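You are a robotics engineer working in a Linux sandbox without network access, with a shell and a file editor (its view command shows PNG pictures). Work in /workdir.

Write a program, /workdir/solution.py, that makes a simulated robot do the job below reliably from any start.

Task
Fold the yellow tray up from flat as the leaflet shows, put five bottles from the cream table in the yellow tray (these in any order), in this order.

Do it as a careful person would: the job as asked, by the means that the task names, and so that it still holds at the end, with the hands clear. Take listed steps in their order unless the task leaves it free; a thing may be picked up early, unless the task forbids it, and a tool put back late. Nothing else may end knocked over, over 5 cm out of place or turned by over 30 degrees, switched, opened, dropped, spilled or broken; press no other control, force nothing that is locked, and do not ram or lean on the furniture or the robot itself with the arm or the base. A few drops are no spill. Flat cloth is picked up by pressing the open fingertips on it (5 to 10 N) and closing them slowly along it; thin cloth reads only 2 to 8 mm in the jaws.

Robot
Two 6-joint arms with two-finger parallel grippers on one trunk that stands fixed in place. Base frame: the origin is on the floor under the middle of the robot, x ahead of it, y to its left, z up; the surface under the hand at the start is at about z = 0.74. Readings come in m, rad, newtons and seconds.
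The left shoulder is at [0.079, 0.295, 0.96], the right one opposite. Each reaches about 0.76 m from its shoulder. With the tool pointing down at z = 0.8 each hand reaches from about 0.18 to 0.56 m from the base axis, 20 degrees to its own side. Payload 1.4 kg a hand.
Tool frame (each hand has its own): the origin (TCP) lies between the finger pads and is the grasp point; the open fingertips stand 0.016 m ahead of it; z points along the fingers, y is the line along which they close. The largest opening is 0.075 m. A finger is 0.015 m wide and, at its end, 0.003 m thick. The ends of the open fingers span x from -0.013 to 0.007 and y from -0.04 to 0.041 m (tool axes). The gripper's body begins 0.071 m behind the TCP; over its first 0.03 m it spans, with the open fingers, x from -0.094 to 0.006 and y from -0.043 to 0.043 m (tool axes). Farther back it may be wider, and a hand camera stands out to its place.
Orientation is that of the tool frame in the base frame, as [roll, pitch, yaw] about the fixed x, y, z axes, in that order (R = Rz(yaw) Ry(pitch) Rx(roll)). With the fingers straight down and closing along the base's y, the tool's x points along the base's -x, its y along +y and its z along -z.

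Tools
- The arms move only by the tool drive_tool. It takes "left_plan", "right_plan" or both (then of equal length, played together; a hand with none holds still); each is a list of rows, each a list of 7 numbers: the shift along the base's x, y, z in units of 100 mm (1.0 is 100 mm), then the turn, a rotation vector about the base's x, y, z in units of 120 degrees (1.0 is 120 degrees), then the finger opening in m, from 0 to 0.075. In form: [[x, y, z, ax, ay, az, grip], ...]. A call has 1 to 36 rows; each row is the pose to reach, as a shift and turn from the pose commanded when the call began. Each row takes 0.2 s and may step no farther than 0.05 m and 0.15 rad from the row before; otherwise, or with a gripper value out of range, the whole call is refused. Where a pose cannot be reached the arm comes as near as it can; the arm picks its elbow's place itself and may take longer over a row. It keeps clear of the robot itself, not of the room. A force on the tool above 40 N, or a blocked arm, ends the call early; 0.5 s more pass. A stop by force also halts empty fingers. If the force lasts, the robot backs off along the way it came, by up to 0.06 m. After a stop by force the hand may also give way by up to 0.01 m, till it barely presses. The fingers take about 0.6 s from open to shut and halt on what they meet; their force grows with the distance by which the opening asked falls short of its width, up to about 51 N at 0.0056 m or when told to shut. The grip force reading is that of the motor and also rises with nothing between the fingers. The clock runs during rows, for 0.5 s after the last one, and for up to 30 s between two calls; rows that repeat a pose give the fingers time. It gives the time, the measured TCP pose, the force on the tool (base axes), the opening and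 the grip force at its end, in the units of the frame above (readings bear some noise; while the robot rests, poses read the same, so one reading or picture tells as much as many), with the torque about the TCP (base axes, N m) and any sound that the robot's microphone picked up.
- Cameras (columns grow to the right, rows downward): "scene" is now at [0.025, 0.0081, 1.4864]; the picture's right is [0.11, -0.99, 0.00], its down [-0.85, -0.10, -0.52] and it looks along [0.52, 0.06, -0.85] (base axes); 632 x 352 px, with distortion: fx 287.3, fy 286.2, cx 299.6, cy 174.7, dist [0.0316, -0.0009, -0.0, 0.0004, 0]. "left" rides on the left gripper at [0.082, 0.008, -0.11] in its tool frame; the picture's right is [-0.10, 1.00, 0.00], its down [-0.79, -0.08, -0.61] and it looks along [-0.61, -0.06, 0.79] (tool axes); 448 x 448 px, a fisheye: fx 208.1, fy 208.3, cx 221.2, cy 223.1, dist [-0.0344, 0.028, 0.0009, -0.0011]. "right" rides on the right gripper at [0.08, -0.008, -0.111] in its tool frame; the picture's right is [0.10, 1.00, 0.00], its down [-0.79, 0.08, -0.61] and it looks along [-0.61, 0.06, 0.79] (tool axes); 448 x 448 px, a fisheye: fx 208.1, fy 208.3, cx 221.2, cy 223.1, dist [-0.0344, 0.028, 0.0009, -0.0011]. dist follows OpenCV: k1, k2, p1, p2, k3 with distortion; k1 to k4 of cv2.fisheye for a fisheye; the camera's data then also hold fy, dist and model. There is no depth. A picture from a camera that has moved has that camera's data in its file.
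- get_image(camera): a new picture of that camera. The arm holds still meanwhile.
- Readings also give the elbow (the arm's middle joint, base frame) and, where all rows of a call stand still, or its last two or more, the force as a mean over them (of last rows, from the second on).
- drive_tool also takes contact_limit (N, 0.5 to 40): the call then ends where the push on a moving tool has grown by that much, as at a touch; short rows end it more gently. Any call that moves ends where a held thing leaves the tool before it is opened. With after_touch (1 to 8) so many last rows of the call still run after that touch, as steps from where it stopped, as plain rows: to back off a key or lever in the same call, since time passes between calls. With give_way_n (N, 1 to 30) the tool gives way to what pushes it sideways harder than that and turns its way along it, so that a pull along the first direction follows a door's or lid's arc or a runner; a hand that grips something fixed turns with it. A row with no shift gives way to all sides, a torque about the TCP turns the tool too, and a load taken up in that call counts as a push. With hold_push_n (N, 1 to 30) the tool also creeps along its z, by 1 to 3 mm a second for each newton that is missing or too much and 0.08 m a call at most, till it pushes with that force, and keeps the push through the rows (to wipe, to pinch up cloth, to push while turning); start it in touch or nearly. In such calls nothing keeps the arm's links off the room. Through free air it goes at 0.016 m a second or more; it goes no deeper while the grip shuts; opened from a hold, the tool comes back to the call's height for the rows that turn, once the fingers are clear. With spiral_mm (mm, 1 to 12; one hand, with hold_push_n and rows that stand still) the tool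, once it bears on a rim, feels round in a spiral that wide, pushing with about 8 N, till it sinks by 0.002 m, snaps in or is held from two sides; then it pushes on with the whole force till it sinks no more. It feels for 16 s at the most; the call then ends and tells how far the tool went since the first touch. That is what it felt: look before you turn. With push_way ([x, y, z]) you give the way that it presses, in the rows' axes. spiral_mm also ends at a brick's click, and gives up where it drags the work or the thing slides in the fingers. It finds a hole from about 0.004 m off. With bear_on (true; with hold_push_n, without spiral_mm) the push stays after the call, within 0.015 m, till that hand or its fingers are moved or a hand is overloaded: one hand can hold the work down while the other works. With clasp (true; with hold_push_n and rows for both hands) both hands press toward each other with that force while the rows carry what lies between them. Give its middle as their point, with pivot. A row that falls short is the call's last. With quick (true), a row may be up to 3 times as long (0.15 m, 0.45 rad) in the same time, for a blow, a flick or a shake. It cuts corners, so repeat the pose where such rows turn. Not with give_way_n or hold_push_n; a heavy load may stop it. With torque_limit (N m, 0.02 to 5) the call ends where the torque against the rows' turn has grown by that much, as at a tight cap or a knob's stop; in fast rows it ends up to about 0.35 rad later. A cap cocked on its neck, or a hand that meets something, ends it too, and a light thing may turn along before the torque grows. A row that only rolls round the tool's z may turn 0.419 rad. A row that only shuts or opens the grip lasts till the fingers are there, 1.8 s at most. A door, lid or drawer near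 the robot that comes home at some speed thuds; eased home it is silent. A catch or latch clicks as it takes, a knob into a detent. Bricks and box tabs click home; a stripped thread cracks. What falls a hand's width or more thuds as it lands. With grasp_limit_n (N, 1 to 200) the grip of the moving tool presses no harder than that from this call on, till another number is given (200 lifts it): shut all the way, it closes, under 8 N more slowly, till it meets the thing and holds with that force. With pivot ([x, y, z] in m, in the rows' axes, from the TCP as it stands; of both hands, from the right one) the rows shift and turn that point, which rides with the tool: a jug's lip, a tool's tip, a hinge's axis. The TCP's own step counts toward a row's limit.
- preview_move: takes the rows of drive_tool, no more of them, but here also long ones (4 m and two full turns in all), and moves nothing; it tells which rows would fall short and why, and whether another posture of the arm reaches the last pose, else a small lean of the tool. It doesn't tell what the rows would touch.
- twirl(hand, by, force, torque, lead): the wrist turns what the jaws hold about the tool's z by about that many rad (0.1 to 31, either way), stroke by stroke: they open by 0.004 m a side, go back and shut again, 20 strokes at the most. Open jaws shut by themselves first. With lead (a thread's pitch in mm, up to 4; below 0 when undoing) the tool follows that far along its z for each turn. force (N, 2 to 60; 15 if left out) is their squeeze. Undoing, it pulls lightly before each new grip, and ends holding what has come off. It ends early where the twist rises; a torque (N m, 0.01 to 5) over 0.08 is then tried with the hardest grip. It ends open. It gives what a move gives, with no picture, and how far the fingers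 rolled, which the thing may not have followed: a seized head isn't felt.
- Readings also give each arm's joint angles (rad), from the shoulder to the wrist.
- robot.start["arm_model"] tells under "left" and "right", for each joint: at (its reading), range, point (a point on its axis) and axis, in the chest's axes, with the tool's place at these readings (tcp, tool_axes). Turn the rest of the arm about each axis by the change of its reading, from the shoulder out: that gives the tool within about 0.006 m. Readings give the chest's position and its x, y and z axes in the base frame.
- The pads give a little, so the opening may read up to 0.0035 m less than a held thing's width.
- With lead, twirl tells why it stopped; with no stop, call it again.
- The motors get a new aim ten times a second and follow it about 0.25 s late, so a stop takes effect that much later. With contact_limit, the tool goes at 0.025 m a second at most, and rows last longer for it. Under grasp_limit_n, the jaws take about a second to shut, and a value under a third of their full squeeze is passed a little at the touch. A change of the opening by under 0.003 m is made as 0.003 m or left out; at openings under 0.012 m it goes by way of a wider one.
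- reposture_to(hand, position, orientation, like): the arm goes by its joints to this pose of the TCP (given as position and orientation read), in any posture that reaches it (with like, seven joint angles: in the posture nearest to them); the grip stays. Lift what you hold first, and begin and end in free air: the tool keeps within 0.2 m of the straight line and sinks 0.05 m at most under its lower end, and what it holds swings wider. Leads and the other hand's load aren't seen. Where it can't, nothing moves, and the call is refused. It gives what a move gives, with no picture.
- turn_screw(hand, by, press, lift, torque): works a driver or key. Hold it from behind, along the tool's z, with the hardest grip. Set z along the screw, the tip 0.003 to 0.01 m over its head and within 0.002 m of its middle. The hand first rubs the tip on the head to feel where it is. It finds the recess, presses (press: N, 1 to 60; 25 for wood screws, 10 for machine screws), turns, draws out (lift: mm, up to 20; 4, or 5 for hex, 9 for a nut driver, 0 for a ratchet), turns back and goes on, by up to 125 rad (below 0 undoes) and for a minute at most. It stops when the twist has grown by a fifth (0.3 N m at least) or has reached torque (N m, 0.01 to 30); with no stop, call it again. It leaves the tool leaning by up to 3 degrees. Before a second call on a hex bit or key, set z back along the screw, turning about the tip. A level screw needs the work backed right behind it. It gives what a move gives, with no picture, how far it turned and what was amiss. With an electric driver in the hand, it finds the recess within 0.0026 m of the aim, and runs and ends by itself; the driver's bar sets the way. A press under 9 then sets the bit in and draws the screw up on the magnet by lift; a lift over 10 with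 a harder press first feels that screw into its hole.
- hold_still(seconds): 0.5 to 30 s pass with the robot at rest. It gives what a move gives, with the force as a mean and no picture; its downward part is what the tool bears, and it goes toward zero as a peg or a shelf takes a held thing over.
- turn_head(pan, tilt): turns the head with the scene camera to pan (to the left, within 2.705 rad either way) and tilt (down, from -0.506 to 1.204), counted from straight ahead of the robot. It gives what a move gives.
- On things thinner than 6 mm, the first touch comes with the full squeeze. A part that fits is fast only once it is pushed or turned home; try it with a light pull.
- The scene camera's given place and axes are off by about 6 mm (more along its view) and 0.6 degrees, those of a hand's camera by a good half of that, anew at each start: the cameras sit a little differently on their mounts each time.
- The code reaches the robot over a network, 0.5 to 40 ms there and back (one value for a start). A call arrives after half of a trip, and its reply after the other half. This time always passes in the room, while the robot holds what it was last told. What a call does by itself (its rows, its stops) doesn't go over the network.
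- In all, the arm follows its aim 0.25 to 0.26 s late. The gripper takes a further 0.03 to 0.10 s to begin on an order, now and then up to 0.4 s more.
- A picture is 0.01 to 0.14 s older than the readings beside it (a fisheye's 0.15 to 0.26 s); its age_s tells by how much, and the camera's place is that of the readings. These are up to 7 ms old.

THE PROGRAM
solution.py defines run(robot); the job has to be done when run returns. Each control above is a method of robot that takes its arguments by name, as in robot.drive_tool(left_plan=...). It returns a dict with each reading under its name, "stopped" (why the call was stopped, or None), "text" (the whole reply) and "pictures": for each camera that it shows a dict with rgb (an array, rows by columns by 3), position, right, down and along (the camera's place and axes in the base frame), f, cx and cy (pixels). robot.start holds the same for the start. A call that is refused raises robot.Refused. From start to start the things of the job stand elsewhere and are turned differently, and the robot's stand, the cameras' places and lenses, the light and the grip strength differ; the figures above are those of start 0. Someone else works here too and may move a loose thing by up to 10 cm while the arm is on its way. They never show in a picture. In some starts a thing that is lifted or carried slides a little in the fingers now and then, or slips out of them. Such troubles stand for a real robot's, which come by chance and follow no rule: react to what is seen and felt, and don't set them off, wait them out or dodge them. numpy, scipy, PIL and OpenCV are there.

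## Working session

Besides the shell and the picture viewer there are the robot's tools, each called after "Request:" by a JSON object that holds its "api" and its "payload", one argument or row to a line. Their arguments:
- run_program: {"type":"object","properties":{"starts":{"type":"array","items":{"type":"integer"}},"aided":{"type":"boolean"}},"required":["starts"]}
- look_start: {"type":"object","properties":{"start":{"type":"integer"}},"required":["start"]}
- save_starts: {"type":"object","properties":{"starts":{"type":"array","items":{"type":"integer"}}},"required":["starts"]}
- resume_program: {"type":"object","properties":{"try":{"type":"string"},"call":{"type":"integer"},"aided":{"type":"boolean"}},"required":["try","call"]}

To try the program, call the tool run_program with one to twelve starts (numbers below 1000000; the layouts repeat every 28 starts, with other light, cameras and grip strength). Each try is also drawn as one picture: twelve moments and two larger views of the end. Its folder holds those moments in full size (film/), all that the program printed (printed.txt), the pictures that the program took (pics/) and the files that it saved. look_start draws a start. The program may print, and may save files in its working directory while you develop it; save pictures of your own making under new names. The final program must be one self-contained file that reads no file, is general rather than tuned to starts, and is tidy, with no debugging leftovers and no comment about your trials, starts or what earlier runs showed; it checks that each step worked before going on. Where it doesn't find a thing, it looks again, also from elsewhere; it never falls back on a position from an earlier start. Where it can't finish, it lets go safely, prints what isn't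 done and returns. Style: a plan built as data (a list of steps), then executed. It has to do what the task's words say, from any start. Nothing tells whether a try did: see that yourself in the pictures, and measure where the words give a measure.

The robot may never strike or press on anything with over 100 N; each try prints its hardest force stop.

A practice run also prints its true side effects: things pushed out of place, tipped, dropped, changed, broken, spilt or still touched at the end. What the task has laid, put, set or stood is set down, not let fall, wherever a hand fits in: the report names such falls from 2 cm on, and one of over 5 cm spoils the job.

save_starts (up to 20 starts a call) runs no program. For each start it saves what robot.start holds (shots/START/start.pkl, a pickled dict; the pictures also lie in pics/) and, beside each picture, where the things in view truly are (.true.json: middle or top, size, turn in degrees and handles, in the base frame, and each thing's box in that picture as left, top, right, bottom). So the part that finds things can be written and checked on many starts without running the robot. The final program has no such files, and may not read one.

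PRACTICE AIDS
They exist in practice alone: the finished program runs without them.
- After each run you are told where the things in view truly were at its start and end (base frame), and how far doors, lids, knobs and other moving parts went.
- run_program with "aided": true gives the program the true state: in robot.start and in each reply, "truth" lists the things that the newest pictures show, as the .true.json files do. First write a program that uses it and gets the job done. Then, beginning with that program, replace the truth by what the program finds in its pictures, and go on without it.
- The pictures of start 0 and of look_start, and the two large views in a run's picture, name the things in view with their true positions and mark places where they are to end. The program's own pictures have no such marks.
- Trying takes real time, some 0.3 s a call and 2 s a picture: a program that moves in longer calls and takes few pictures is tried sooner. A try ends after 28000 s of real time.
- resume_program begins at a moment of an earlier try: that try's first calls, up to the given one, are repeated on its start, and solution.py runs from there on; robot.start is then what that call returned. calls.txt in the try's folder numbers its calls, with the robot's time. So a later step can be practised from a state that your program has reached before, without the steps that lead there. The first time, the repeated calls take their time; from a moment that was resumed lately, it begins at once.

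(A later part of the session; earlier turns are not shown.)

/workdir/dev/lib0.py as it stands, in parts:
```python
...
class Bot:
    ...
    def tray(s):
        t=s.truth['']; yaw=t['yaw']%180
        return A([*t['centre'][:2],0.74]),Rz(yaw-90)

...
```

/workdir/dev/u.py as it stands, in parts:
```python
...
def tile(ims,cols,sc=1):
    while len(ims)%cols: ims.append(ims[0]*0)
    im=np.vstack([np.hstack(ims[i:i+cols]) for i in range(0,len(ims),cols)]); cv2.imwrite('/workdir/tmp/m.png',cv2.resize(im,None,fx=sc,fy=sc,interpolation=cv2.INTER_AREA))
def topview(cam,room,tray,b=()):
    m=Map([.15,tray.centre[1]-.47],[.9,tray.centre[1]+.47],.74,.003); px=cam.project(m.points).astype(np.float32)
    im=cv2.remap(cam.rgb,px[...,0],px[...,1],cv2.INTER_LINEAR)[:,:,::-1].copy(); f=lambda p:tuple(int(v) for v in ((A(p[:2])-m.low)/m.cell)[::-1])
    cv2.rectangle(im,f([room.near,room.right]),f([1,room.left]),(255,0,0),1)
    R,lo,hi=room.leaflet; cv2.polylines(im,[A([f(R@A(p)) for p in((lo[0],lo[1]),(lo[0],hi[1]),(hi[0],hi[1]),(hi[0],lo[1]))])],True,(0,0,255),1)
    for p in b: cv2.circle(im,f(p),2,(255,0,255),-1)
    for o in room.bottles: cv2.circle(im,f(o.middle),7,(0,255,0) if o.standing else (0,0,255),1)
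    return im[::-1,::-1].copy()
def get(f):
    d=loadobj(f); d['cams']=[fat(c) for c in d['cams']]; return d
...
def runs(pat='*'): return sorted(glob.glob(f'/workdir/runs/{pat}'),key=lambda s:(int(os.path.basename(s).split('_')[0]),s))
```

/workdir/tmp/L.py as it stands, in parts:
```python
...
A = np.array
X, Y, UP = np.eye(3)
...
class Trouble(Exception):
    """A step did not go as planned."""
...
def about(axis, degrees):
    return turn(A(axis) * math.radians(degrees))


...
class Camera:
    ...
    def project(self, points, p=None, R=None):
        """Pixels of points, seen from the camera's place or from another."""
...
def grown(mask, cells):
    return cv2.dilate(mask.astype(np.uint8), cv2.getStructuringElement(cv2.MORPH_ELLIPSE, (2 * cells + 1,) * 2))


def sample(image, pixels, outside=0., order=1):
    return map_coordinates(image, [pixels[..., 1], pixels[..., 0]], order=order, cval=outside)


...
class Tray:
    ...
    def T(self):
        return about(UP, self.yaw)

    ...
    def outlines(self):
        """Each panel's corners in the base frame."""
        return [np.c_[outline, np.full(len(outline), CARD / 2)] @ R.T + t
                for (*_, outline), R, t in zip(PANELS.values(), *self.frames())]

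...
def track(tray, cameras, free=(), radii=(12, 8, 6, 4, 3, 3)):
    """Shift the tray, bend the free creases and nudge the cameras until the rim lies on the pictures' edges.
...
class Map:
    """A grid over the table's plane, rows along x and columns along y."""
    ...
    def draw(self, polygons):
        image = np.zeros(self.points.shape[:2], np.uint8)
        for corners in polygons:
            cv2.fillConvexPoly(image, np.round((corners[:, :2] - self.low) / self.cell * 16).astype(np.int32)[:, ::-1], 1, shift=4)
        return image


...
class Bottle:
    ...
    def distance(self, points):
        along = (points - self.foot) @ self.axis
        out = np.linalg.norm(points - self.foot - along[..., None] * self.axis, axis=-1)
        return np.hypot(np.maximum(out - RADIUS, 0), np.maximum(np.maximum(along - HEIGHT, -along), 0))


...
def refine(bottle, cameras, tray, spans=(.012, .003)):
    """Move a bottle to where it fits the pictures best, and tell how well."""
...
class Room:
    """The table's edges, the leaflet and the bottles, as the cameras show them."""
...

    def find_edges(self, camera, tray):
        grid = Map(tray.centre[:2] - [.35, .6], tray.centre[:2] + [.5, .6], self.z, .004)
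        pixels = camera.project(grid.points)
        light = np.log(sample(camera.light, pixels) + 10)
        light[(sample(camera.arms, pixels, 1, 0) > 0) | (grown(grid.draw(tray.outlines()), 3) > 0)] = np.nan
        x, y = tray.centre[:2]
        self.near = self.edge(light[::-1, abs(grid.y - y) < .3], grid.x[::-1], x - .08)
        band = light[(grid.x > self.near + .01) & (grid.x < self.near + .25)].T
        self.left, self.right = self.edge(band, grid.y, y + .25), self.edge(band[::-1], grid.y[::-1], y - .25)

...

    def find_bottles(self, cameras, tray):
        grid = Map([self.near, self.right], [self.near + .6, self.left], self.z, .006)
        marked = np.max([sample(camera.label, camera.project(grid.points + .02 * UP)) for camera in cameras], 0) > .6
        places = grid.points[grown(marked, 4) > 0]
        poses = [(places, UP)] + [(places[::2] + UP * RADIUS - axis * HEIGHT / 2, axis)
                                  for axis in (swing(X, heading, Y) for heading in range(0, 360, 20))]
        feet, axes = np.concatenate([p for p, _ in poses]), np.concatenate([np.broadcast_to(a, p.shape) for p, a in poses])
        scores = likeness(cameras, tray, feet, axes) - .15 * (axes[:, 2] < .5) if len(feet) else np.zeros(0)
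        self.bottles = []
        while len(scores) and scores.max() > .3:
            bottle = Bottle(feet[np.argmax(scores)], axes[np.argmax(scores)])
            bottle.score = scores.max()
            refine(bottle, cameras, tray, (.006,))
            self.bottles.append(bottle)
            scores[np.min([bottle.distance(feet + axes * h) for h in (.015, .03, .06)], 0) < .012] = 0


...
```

View /workdir/tmp/m.png

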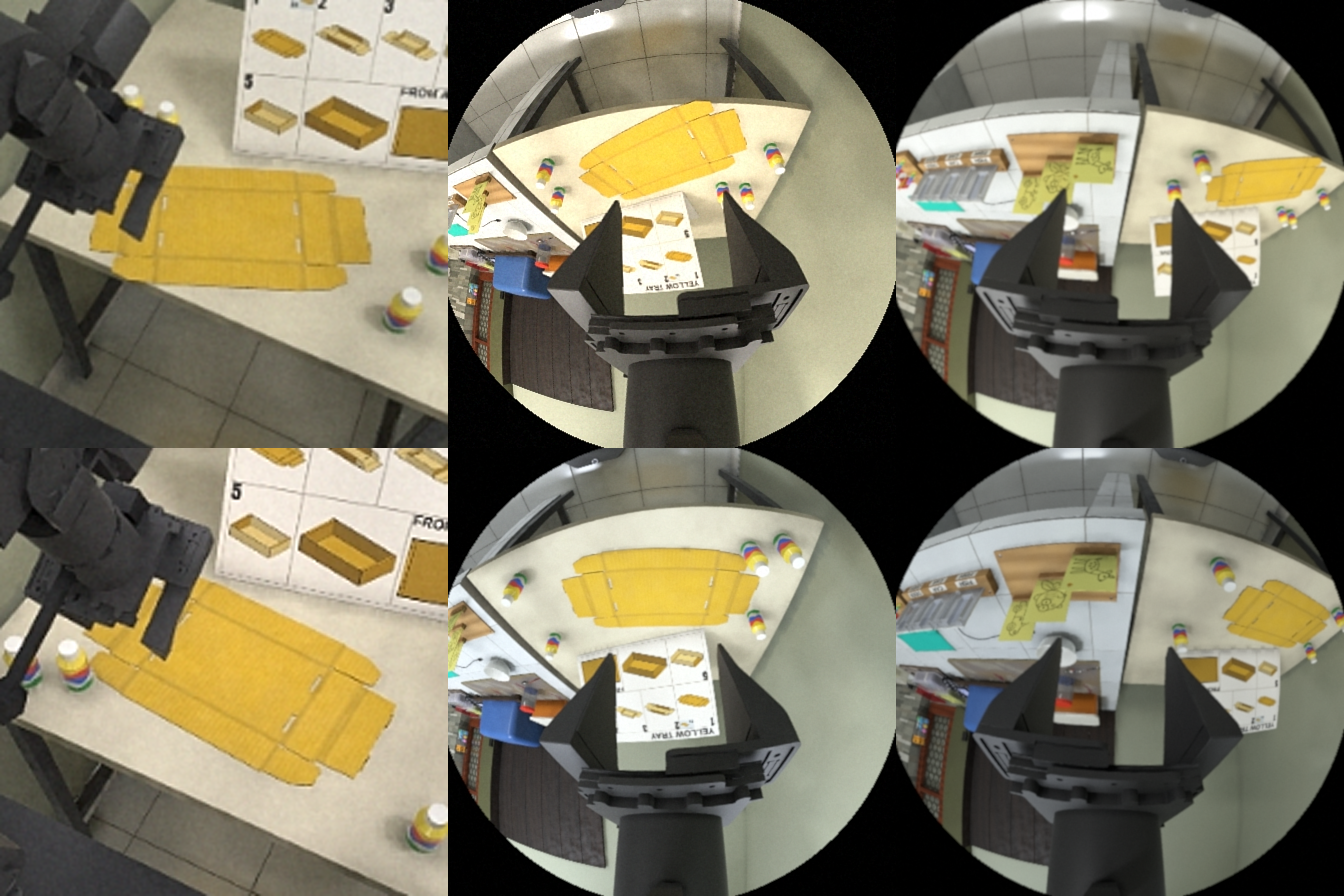

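```bash
cd /workdir && python3 - <<'E'
s=open('/workdir/src/g_room.py').read()
a=s.index("    def find_edges"); b=s.index("    def find_bottles")
s=s[:a]+'''    def find_edges(self, cameras, tray):
        grid = Map(tray.centre[:2] - [.35, .6], tray.centre[:2] + [.2, .6], self.z, .004)
        lights, (x, y, _) = [], tray.centre
        for camera in cameras:
            pixels = camera.project(grid.points)
            useless = (sample(camera.arms, pixels, 1, 0) > 0) | (grown(sample(camera.card, pixels) > .5, 2) > 0)
            lights.append(np.where(useless, np.nan, np.log(sample(camera.light, pixels) + 10)))
        self.near = self.edge(lights[0][::-1, abs(grid.y - y) < .3], grid.x[::-1], x - .08)
        band = (grid.x > self.near + .01) & (grid.x < self.near + .25)
        self.left = self.edge(lights[1][band].T, grid.y, y + .25)
        self.right = self.edge(lights[0][band].T[::-1], grid.y[::-1], y - .25)

    @staticmethod
    def edge(light, places, begin):
        """The first place from begin on where most of a band of the table turns dark."""
        drop = np.ma.masked_invalid(light[:-4] - light[4:])
        drop = np.ma.median(drop, axis=1).filled(0) * (drop.count(axis=1) >= 5)
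        for i in range(np.argmin(abs(places - begin)), len(drop) - 4):
            if drop[i] > .12:
                return places[i + 2 + np.argmax(drop[i:i + 4])]
        raise Trouble('an edge of the table was not found')

    def find_leaflet(self, camera, tray):
        """The leaflet's foot is the strongest straight line a little short of its yellow drawings."""
        grid = Map([tray.centre[0] + .1, self.right], [tray.centre[0] + .55, self.left + .1], self.z, .004)
        drawn = (sample(camera.card, camera.project(grid.points)) > .3) & (grown(grid.draw(tray.outlines()), 4) == 0)
        for bottle in self.bottles:
            drawn &= bottle.distance(camera.p + (grid.points - camera.p) * (1 - .05 / (camera.p[2] - self.z))) > .02
        points = grid.points[cv2.morphologyEx(drawn.astype(np.uint8), cv2.MORPH_OPEN, np.ones((3, 3), np.uint8)) > 0]
        if len(points) < 200:
            raise Trouble('the leaflet was not found')
        lines = []
        for yaw in range(-36, 37, 2):
            axes = about(UP, yaw)
            local = points @ axes
            front = np.percentile(local[:, 0], 1)
            strip = Map([front - .1, -.13], [front - .004, .13], self.z, .003)
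            places = (strip.points + Y * local[local[:, 0] < front + .1, 1].mean()) @ axes.T
            pixels = camera.project(places)
            light = np.log(sample(camera.light, pixels) + 10)
            profile = np.stack([light, 3 * sample(camera.yellow, pixels) / np.exp(light)])
            usable = (grown(sample(camera.card, pixels) > .2, 2) + sample(camera.hidden, pixels, 1, 0)) == 0
            step = abs(np.median((profile[:, 2:] - profile[:, :-2]) * (usable[2:] & usable[:-2]), axis=2)).sum(0)
            lines.append((step.max(), strip.x[1 + np.argmax(step)], axes))
        _, front, axes = max(lines, key=lambda line: line[0])
        eye, local = camera.p @ axes, points @ axes
        upright = eye + (local - eye) * ((front + .03 - eye[0]) / (local[:, 0] - eye[0]))[:, None]
        low, high = np.percentile(upright[:, 1], [1, 99])
        self.leaflet = axes[:2, :2], A([front - .008, low - .025, 0]), A([front + .15, high + .04, self.z + .28])

'''+s[b:]
open('/workdir/src/g_room.py','w').write(s)
E
cat src/*.py dev/h.py > tmp/L.py; cat > dev/t5.py <<'E'
exec(open('/workdir/dev/u.py').read())
ims=[]
for r in runs('068*'):
    d=get(r+'/x_survey.pkl'); t=d['tray']; cams=d['cams']; track(t,cams); room=Room(t); b=A([x['centre'] for x in d['bottles']])
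    room.find_edges(cams,t); t0=time.time(); room.find_bottles(cams,t); t1=time.time()-t0; room.find_leaflet(cams[0],t); a,lo,hi=room.leaflet
    print(r[-7:],'near %.2f l %.2f r %.2f'%(room.near,room.left-t.centre[1],room.right-t.centre[1]),'leaf %.2f w %.2f'%(lo[0]-t.centre[:2]@a[:,0],hi[1]-lo[1]),[(int(o.score*100),int(np.linalg.norm(b-o.middle,axis=1).min()*1000)) if o.standing else 'L%.2f'%o.score for o in room.bottles],'%.1fs'%t1)
    print('   ',[[int(100*refine(Bottle([*p[:2],.74]),[c],t)) for c in cams] for p in b])
    ims.append(topview(cams[0],room,t,b))
tile(ims,3,1.2)
E
python3 dev/t5.py
```

```text
start12 near 0.24 l 0.36 r -0.43 leaf 0.19 w 0.47 [(62, 3), (51, 3), (45, 7), (42, 5), (35, 0)] 0.7s
    [[24, 49, 36], [25, 72, 59], [0, 70, 60], [23, 59, 66], [3, 72, 65]]
start14 near 0.39 l 0.40 r -0.38 leaf 0.23 w 0.46 [(38, 13), (38, 10), (36, 6), (33, 14), (32, 11)] 0.5s
    [[31, 43, 48], [27, 29, 54], [24, 34, 55], [25, 27, 41], [0, 44, 43]]
start16 near 0.29 l 0.33 r -0.46 leaf 0.18 w 0.44 [(48, 19), (42, 16), (41, 17), (40, 10), (39, 19)] 0.4s
    [[0, 50, 18], [0, 50, 26], [45, 51, 37], [44, 45, 46], [28, 57, 49]]
start21 near 0.34 l 0.40 r -0.39 leaf 0.23 w 0.44 [(38, 6), (36, 9), (35, 8), (31, 8)] 0.5s
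    [[36, 46, 44], [36, 43, 46], [34, 16, 31], [41, 36, 44], [38, 33, 35]]
start25 near 0.38 l 0.36 r -0.43 leaf 0.17 w 0.46 [(39, 15), (34, 15), (34, 5), (34, 7)] 0.5s
    [[0, 55, 20], [28, 50, 38], [1, 35, 22], [35, 43, 37], [0, 59, 25]]
start26 near 0.33 l 0.39 r -0.39 leaf 0.12 w 0.37 [(51, 10), (50, 5), (49, 4), (44, 13), (43, 12)] 0.6s
    [[0, 62, 50], [7, 58, 48], [38, 61, 69], [39, 43, 60], [30, 58, 63]]
```

View /workdir/tmp/m.png

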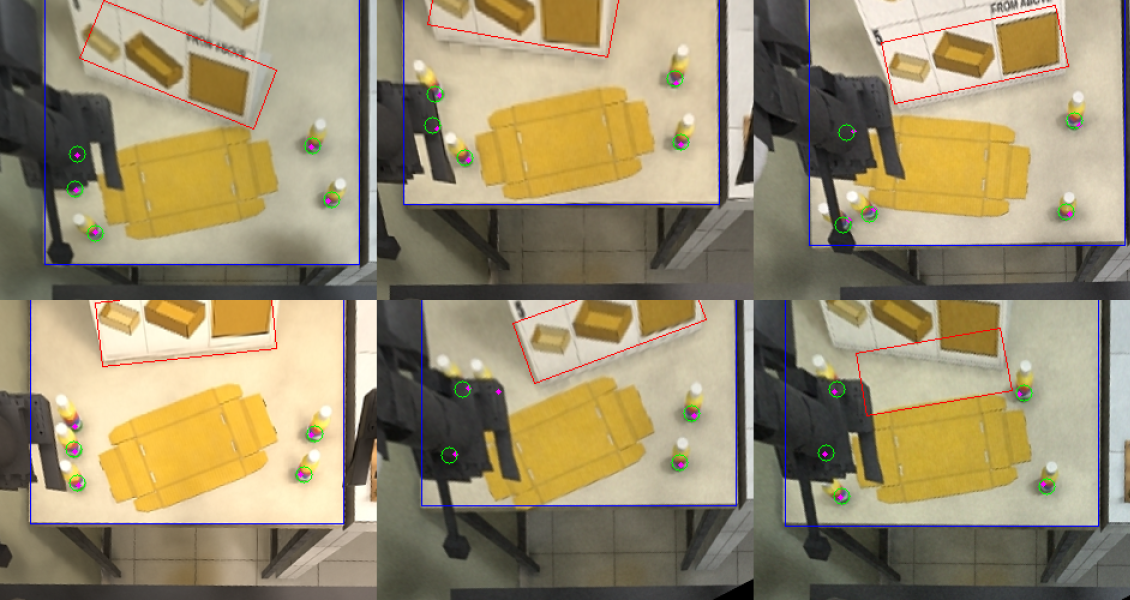

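```bash
cd /workdir && ls && ls src dev && wc -l src/*.py
```

```text
__pycache__
dev
mk.sh
mk2.sh
mk3.sh
old
out.sh
outs.sh
pics
runs
shots
solution.py
src
start0
tmp
dev:
cam0.py
e1.py
e10.py
e11.py
e12.py
e13.py
e14.py
e15.py
e16.py
e17.py
e18.py
e19.py
e2.py
e20.py
e21.py
e22.py
e3.py
e4.py
e5.py
e6.py
e7.py
e8.py
e9.py
fit0.py
h.py
lib0.py
lib1.py
lib2.py
mont.py
quiet.py
t1.py
t2.py
t3.py
t4.py
t5.py
tail.py
tips.py
tops.py
tray0.py
u.py
x0.py
x1.py
x2.py
x3.py
x4.py
x5.py
y0.py
y1.py
y2.py
z1.py

src:
a_math.py
b_kin.py
c_cam.py
d_rig.py
e_tray.py
f_sight.py
g_room.py
i_job.py
   68 src/a_math.py
   89 src/b_kin.py
   99 src/c_cam.py
  169 src/d_rig.py
  124 src/e_tray.py
  164 src/f_sight.py
  151 src/g_room.py
  105 src/i_job.py
  969 total
```

```bash
cd /workdir && cat src/a_math.py src/b_kin.py src/c_cam.py src/d_rig.py
```

```text
"""Fold a roll-end card tray up from flat and stand five bottles in it."""
import itertools
import math
import re

import cv2
import numpy as np
from scipy.ndimage import map_coordinates
from scipy.optimize import least_squares
from scipy.spatial.transform import Rotation

A = np.array
X, Y, UP = np.eye(3)
DOWN = np.diag([-1., 1., -1.])
SIDES = ('left', 'right')
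OTHER = {'left': 'right', 'right': 'left'}


class Trouble(Exception):
    """A step did not go as planned."""


# ---------------------------------------------------------------- geometry

def unit(v):
    v = A(v, float)
    return v / np.linalg.norm(v, axis=-1, keepdims=True)


def turn(vector):
    return cv2.Rodrigues(A(vector, float))[0]


def about(axis, degrees):
    return turn(A(axis) * math.radians(degrees))


def rotvec(R):
    return Rotation.from_matrix(R).as_rotvec()


def square(M):
    """The rotation nearest to M."""
    u, _, vt = np.linalg.svd(M)
    return u @ vt


def swing(start, degrees, toward=UP):
    """The direction start, swung toward another that is square to it."""
    return start * math.cos(math.radians(degrees)) + toward * math.sin(math.radians(degrees))


def aimed(azimuth, lean, roll=0):
    """Fingers down, leaning toward the azimuth, the camera on the low side unless rolled."""
    return about(UP, azimuth) @ about(Y, -lean) @ about(UP, roll) @ DOWN


def wrap(angle):
    return (angle + np.pi) % (2 * np.pi) - np.pi


def dot(a, b):
    return (a * b).sum(-1)


def box_distance(points, low, high):
    return np.linalg.norm(np.maximum(np.maximum(low - points, points - high), 0), axis=-1)


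# ---------------------------------------------------------------- the arms' kinematics and bulk

JOINTS = [0, 1, 3, 4, 5, 6]
# Spheres (x, y, z, radius) that cover a finger, y counted outward from its pad, and the rest of a hand.
FINGER = A([(x, y, z, r) for z, y, r, xs in (
    (14.5, .7, 1.5, (6, 0, -5)), (8, 1.5, 2.5, (5, -3, -11)), (0, 2.5, 3.5, (4, -7, -17)),
    (-14, 4.5, 6, (2, -13, -28)), (-32, 8, 9, (-1, -22, -42)), (-52, 14, 15, (-6, -30, -55, -80))) for x in xs]) / 1000
PALM = A([(x, y, -78, 20) for x in (-10, -45, -80) for y in (-28, 0, 28)]
         + [(-44, 0, z, 33) for z in (-110, -140, -170, -200)]
         + [(25, 0, -120, 14), (52, 0, -120, 14), (82, 0, -115, 26)]) / 1000
HAND = 2 * len(FINGER) + len(PALM)
RADII = np.r_[FINGER[:, 3], FINGER[:, 3], PALM[:, 3], .034, [.042] * 6]


class Chain:
    """Forward and inverse kinematics of one arm; all methods take stacks of poses too."""

    def __init__(self, model, origin, axes):
        self.at = A(model['at'])[JOINTS]
        self.range = A(model['range'])[JOINTS]
        self.points = origin + A(model['point'])[JOINTS] @ axes
        self.axes = unit(A(model['axis'])[JOINTS] @ axes)
        self.tcp = origin + A(model['tcp']) @ axes
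        self.R = square((A(model['tool_axes']) @ axes).T)
        self.skew = A([np.cross(np.eye(3), axis) for axis in self.axes])
        P = self.points
        wrist = P[5] + self.axes[5] * ((P[4] - P[5]) @ self.axes[5])
        self.wrist = self.R.T @ (wrist - self.tcp)
        self.links = [np.linalg.norm(a - b) for a, b in ((P[1], P[2]), (P[2], P[3]), (P[3], wrist))]
        self.shoulder = np.hypot(*(P[1] - P[0])[:2]), P[1][2]
        self.zero = self.angles(self.tcp, self.R)[0]
        slopes = wrap(self.angles(*self.fk(self.at + .01 * np.eye(6))[:2])[0] - self.zero) / .01
        self.to_joints = np.linalg.inv(np.round(slopes))

    def fk(self, q):
        """Tool place and axes, and each joint's point and axis."""
        q = A(q, float) - self.at
        R, t, points, axes = np.eye(3), np.zeros(3), [], []
        for i, K in enumerate(self.skew):
            points.append(R @ self.points[i] + t)
            axes.append(R @ self.axes[i])
            a = q[..., i, None, None]
            R = R @ (np.eye(3) + np.sin(a) * K + (1 - np.cos(a)) * (K @ K))
            t = points[-1] - R @ self.points[i]
        return (R @ self.tcp + t, R @ self.R,
                np.stack(np.broadcast_arrays(*points), -2), np.stack(np.broadcast_arrays(*axes), -2))

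    def angles(self, p, R):
        """The posture as plain geometric angles, and how much reach is left."""
        upper, fore, drop = self.links
        w = p + R @ self.wrist - self.points[0]
        heading = np.arctan2(w[..., 1], w[..., 0])
        out = np.stack([np.cos(heading), np.sin(heading), 0 * heading], -1)
        side, z = np.cross(UP, out), R[..., :, 2]
        pitch = np.arctan2(dot(z, out), -z[..., 2])
        r = dot(w, out) - drop * np.sin(pitch) - self.shoulder[0]
        h = w[..., 2] + self.points[0][2] + drop * np.cos(pitch) - self.shoulder[1]
        d = np.hypot(r, h)
        a = np.arccos(np.clip((upper ** 2 + d ** 2 - fore ** 2) / (2 * upper * d), -1, 1))
        b = np.arccos(np.clip((fore ** 2 + d ** 2 - upper ** 2) / (2 * fore * d), -1, 1))
        ahead = unit(np.cross(z, side))
        roll = np.arctan2(dot(R[..., :, 1], ahead), -dot(R[..., :, 0], ahead))
        rise = np.arctan2(h, r)
        return np.stack([heading, rise + a, rise - b, pitch, np.arcsin(np.clip(dot(z, side), -1, 1)), roll], -1), upper + fore - d

    def ik(self, p, R):
        """Joint angles, and the room left to the nearest limit (rad; below 0 is out of reach)."""
        angles, slack = self.angles(p, R)
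        q = self.at + wrap(angles - self.zero) @ self.to_joints
        q[..., 5] = wrap(q[..., 5])
        room = np.minimum(q - self.range[:, 0], self.range[:, 1] - q).min(-1)
        return q, np.minimum(room, 10 * slack)

    def spheres(self, q, grip):
        """Centres of the spheres (see RADII) that cover hand and forearm."""
        p, R, P, _ = self.fk(q)
        half = np.broadcast_to(A(grip, float) / 2, p.shape[:-1])[..., None, None]
        finger = FINGER[:, :3] + half * Y
        local = np.concatenate([finger, finger * [1, -1, 1], PALM[:, :3] + 0 * half], -2)
        hand = p[..., None, :] + local @ np.swapaxes(R, -1, -2)
        fore = P[..., 3:4, :] + (P[..., 2:3, :] - P[..., 3:4, :]) * np.linspace(0, 1, 6)[:, None]
        return np.concatenate([hand, P[..., 4:5, :], fore], -2)


def apart(a, b):
    """Least gap between two arms' spheres."""
    return (np.linalg.norm(a[..., :, None, :] - b[..., None, :, :], axis=-1) - RADII[:, None] - RADII).min((-1, -2))


# ---------------------------------------------------------------- cameras

class Camera:
    """A picture with its lens and its place in the base frame."""

    def __init__(self, picture):
        self.rgb = picture['rgb']
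        self.p = A(picture['position'], float)
        self.R = square(A([picture['right'], picture['down'], picture['along']]).T)
        self.f = A([picture['f'], picture.get('fy', picture['f'])])
        self.centre = A([picture['cx'], picture['cy']])
        self.dist = A(picture.get('dist', [0] * 5), float)
        self.fisheye = picture.get('model') == 'fisheye'
        self.doubt = A([.006] * 3 + [.01] * 3)          # of its place (m) and axes (rad)
        self.read_colours()

    def read_colours(self):
        """Maps of how yellow each pixel is, and whether it shows card, a bottle's label or the robot."""
        smooth = cv2.GaussianBlur(self.rgb.astype(np.float32), (0, 0), .6)
        red, green, blue = np.moveaxis(smooth, -1, 0)
        self.light = (red + green) / 2
        self.yellow = self.light - blue
        self.card = ramp(self.yellow / (self.light + 8), .38, .53) * (green > .58 * red) * (red > .9 * green)
        self.label = np.max([ramp((a - b) / (a + b + 30), low, low + .1) for a, b, low in (
            (red, green, .22), (blue, red, .04), (green, red, .08))], 0)
        dark = ((smooth.max(2) < 95) & (np.ptp(smooth, axis=2) < 16)).astype(np.uint8)
        self.hidden = grown(cv2.morphologyEx(dark, cv2.MORPH_OPEN, np.ones((7, 7), np.uint8)), 2)
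        self.arms = np.zeros_like(dark)

    def hide(self, centres, radii):
        """Mark what lies behind these spheres."""
        distances = np.linalg.norm(centres - self.p, axis=1)
        ahead = (centres - self.p) @ self.R[:, 2] > .15 * distances
        for pixel, radius in zip(self.project(centres[ahead]), (self.f[0] * radii / distances)[ahead]):
            cv2.circle(self.arms, tuple(int(c) for c in pixel), int(radius + 2), 1, -1)
        self.hidden |= self.arms

    def project(self, points, p=None, R=None):
        """Pixels of points, seen from the camera's place or from another."""
        v = (A(points, float) - (self.p if p is None else p)) @ (self.R if R is None else R)
        d = self.dist
        if self.fisheye:
            r = np.hypot(v[..., 0], v[..., 1]) + 1e-12
            angle = np.minimum(np.arctan2(r, v[..., 2]), 1.7)
            xy = v[..., :2] * (angle * np.polyval([*d[3::-1], 1], angle ** 2) / r)[..., None]
        else:
            x, y = np.moveaxis(np.clip(v[..., :2] / np.maximum(v[..., 2:], 1e-3), -3, 3), -1, 0)
            r = x * x + y * y
            k = 1 + r * (d[0] + r * (d[1] + r * d[4]))
            xy = np.stack([x * k + 2 * d[2] * x * y + d[3] * (r + 2 * x * x),
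                           y * k + 2 * d[3] * x * y + d[2] * (r + 2 * y * y)], -1)
        return xy * self.f + self.centre

    def rays(self, pixels):
        xy = (A(pixels, float) - self.centre) / self.f
        if self.fisheye:
            r = angle = np.hypot(xy[..., 0], xy[..., 1]) + 1e-12
            for _ in range(12):
                angle = r / np.polyval([*self.dist[3::-1], 1], angle ** 2)
            v = np.concatenate([xy * (np.sin(angle) / r)[..., None], np.cos(angle)[..., None]], -1)
        else:
            xy = cv2.undistortPoints(xy.reshape(-1, 1, 2), np.eye(3), self.dist).reshape(xy.shape)
            v = unit(np.concatenate([xy, np.ones_like(xy[..., :1])], -1))
        return v @ self.R.T

    def at_height(self, pixels, z):
        rays = self.rays(pixels)
        return self.p + rays * ((z - self.p[2]) / rays[..., 2])[..., None]


def ramp(value, low, high):
    return np.clip((value - low) / (high - low), 0, 1)


def grown(mask, cells):
    return cv2.dilate(mask.astype(np.uint8), cv2.getStructuringElement(cv2.MORPH_ELLIPSE, (2 * cells + 1,) * 2))


def sample(image, pixels, outside=0., order=1):
    return map_coordinates(image, [pixels[..., 1], pixels[..., 0]], order=order, cval=outside)


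def fingertip_pixel(camera, guess):
    """The upper end of the dark finger near a pixel, or None."""
    x0, y0 = np.round(guess).astype(int) - 16
    zoom = 6
    patch = camera.rgb[y0:y0 + 40, x0:x0 + 33].max(2).astype(np.float32)
    patch = cv2.resize(patch, None, fx=zoom, fy=zoom, interpolation=cv2.INTER_CUBIC)
    dark, light = np.percentile(patch, [4, 70])
    count, labels, stats, _ = cv2.connectedComponentsWithStats((patch < dark + .45 * (light - dark)).astype(np.uint8))
    if count < 2:
        return None
    ys, xs = np.nonzero(labels == 1 + np.argmax(stats[1:, 4]))
    end = ys < ys.min() + 2 * zoom
    if ys.min() == 0 or np.ptp(xs[end]) > 8 * zoom:
        return None
    return A([x0, y0]) + (A([xs[end].mean(), ys.min()]) + .5) / zoom - .5


# ---------------------------------------------------------------- moving the soft arms

OPEN = .075
TIP = A([0, 0, .016])
STIFFNESS = A([80., 80, 80, 10, 10, 10])                # N m / rad
FRICTION = A([.005, .015, .008, .012, .010, .007])      # rad by which a joint trails its command
NO_FORCE = np.zeros(3)


class Way:
    """A waypoint: where a point of the tool is to be, and the force that it exerts there."""

    def __init__(self, p, R, grip=None, force=NO_FORCE, tool=TIP, rows=1):
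        self.p, self.R, self.grip, self.force, self.tool, self.rows = A(p, float), R, grip, A(force, float), tool, rows

    def but(self, shift=0, **changes):
        return Way(**{**vars(self), 'p': self.p + shift, **changes})


def trace(start, ways, step=.03, turn_step=.1):
    """TCP places, axes, openings, forces and tool points along straight lines through the waypoints."""
    rows = []
    tcp, R, grip, force = start.p - start.R @ start.tool, start.R, start.grip, start.force
    for way in ways:
        first, spin = tcp + R @ way.tool, rotvec(way.R @ R.T)
        last = grip if way.grip is None else way.grip
        count = max(way.rows, math.ceil(max(np.linalg.norm(way.p - first) / step, np.linalg.norm(spin) / turn_step) - .05))
        for f in np.arange(1, count + 1) / count:
            axes = turn(spin * f) @ R
            rows.append((first + (way.p - first) * f - axes @ way.tool, axes, grip + (last - grip) * f,
                         force + (way.force - force) * f, way.tool))
        tcp, R, grip, force, _ = rows[-1]
    return [A(column) for column in zip(*rows)]


class Arm:
    """One arm: its readings, its goal, and what the hand camera has taught about its errors."""

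    def __init__(self, side, start):
        self.side, self.sign = side, 1 if side == 'left' else -1
        self.chain = Chain(start['arm_model'][side], A(start['chest position']), A(start['chest axes']))
        self.read = self.goal = self.order = self.chain.at
        self.grip = self.width = start[side + '_grip_width']
        self.force, self.heading = NO_FORCE, np.zeros(6)
        self.offset, self.play, self.friction = np.zeros(6), np.full(6, .005), FRICTION
        self.mount, self.mount_shift, self.mount_turn = None, np.zeros(3), np.zeros(3)
        self.error, self.doubt = np.zeros(3), A([.02] * 3 + [.07] * 3)
        self.in_step = True

    def joints(self):
        return self.read + self.offset - self.play * self.heading

    def pose(self):
        return self.chain.fk(self.joints())[:2]

    def mounted(self, shift=None, twist=None):
        """The hand camera's true place and axes in the tool frame."""
        shift, twist = (self.mount_shift, self.mount_turn) if shift is None else (shift, twist)
        return TIP + turn(twist) @ (self.mount[0] + shift - TIP), turn(twist) @ self.mount[1]

    def point(self, tool=TIP):
        p, R = self.pose()
        return p + R @ tool

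    def aim(self, tool=TIP):
        """The waypoint last driven to."""
        p, R = self.chain.fk(self.goal)[:2]
        return Way(p + R @ tool, R, self.grip, self.force, tool)

    def levers(self, q, tool):
        p, R, points, axes = self.chain.fk(q)
        return np.cross(axes, (p + (R @ tool[..., None])[..., 0])[..., None, :] - points)

    def felt(self, tool=TIP):
        """The force that the tool exerts, from how far the joints stand off their commands."""
        weight = 1 / (STIFFNESS * FRICTION)
        torque = STIFFNESS * (self.order - self.read - self.friction * self.heading)
        return np.linalg.lstsq(self.levers(self.joints(), tool) * weight[:, None], torque * weight, rcond=None)[0]

    def spheres(self):
        return self.chain.spheres(self.joints(), self.grip)


class Rig:
    """The robot's controls, with the joints' give, friction and offsets made up for."""

    def __init__(self, robot):
        self.robot = robot
        self.arms = {side: Arm(side, robot.start) for side in SIDES}
        self.reply, self.clicks, self.scene = robot.start, 0, None

    def note(self, reply):
        if 'left_position' in reply:
            self.reply = reply
            for side, arm in self.arms.items():
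                arm.read, arm.width = A(reply[side + '_joint angles'])[JOINTS], reply[side + '_grip_width']
        self.clicks += 'click' in reply['text']
        return reply

    def move(self, side, ways, step=.03, turn_step=.1, **options):
        arm = self.arms[side]
        p, R, grips, forces, tools = trace(arm.aim(), ways, step, turn_step)
        q, room = arm.chain.ik(p, R)
        if room.min() < -.05:
            raise Trouble(f'the {side} hand cannot reach that far')
        self.drive(side, q, grips, (arm.levers(q, tools) @ forces[..., None])[..., 0], forces, **options)

    def drive(self, side, path, grips, torques, forces, carrying=False, **options):
        """Follow a path of joint angles."""
        arm = self.arms[side]
        steps, lapses = list(zip(path, grips, torques, forces)), 0
        while steps:
            rows, goal, heading, order = [], arm.goal, arm.heading, arm.order
            for index, (q, grip, torque, force) in enumerate(steps):
                heading = np.clip(heading + (q - goal) / .003, -1, 1)
                target = q - arm.offset + heading * (arm.friction + arm.play) + torque / STIFFNESS
                target = np.clip(target, arm.chain.range[:, 0] + .005, arm.chain.range[:, 1] - .005)
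                (p0, p1), (R0, R1) = arm.chain.fk([order, target])[:2]
                count = math.ceil(max(np.linalg.norm(p1 - p0) / .045, np.linalg.norm(rotvec(R1 @ R0.T)) / .14, .1))
                if len(rows) + count > 36:
                    break
                rows += [(order + (target - order) * k / count, q, heading, grip, force, index) for k in range(1, count + 1)]
                goal, order = q, target
            p, R = arm.chain.fk([arm.order] + [row[0] for row in rows])[:2]
            plan = np.c_[(p[1:] - p[0]) * 10, rotvec(R[1:] @ R[0].T) / math.radians(120),
                         np.clip([row[3] for row in rows], 0, OPEN)]
            reply = self.note(self.robot.drive_tool(**{side + '_plan': plan.tolist()}, **options))
            stop = reply['stopped'] or ('out of reach' if 'out of reach' in reply['text'] else None)
            where = re.search(r'row (\d+)', stop or '')
            arm.order, arm.goal, arm.heading, arm.grip, arm.force, index = rows[min(int(where[1]), len(rows)) - 1 if where else -1]
            steps = steps[index + (not stop):]
            if stop:
                arm.order, arm.goal, arm.force, arm.in_step = arm.read, arm.joints(), NO_FORCE, False
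                lapses += 1
                if 'left the tool' not in stop or carrying or lapses > 3:
                    raise Trouble(f'the {side} arm was stopped: {stop}')
                self.get_in_step(side)

    def get_in_step(self, side):
        """After a stop the commanded pose is unknown; command it anew."""
        arm = self.arms[side]
        p, R = arm.chain.fk(arm.order)[:2]
        try:
            self.note(self.robot.reposture_to(hand=side, position=p.tolist(), like=np.insert(arm.order, 2, 0).tolist(),
                                              orientation=Rotation.from_matrix(R).as_euler('xyz').tolist()))
            arm.in_step = True
        except self.robot.Refused:
            pass

    def wait(self, seconds):
        self.note(self.robot.hold_still(seconds=seconds))

    def picture(self, name):
        camera = Camera(self.note(self.robot.get_image(camera=name))['pictures'][name])
        if name in SIDES:
            arm = self.arms[name]
            R = Rotation.from_euler('xyz', self.reply[name + '_orientation']).as_matrix()
            arm.mount = R.T @ (camera.p - self.reply[name + '_position']), R.T @ camera.R
            camera.read, camera.heading, camera.doubt = arm.read, arm.heading, arm.doubt
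            (p, R), (place, axes) = arm.pose(), arm.mounted()
            camera.p, camera.R = p + R @ place, R @ axes
        elif self.scene:
            camera.p, camera.R, camera.doubt = *self.scene, A([.002] * 3 + [.003] * 3)
        for side, arm in self.arms.items():
            if side != name:
                camera.hide(arm.spheres(), RADII * 1.2)
        return camera
```

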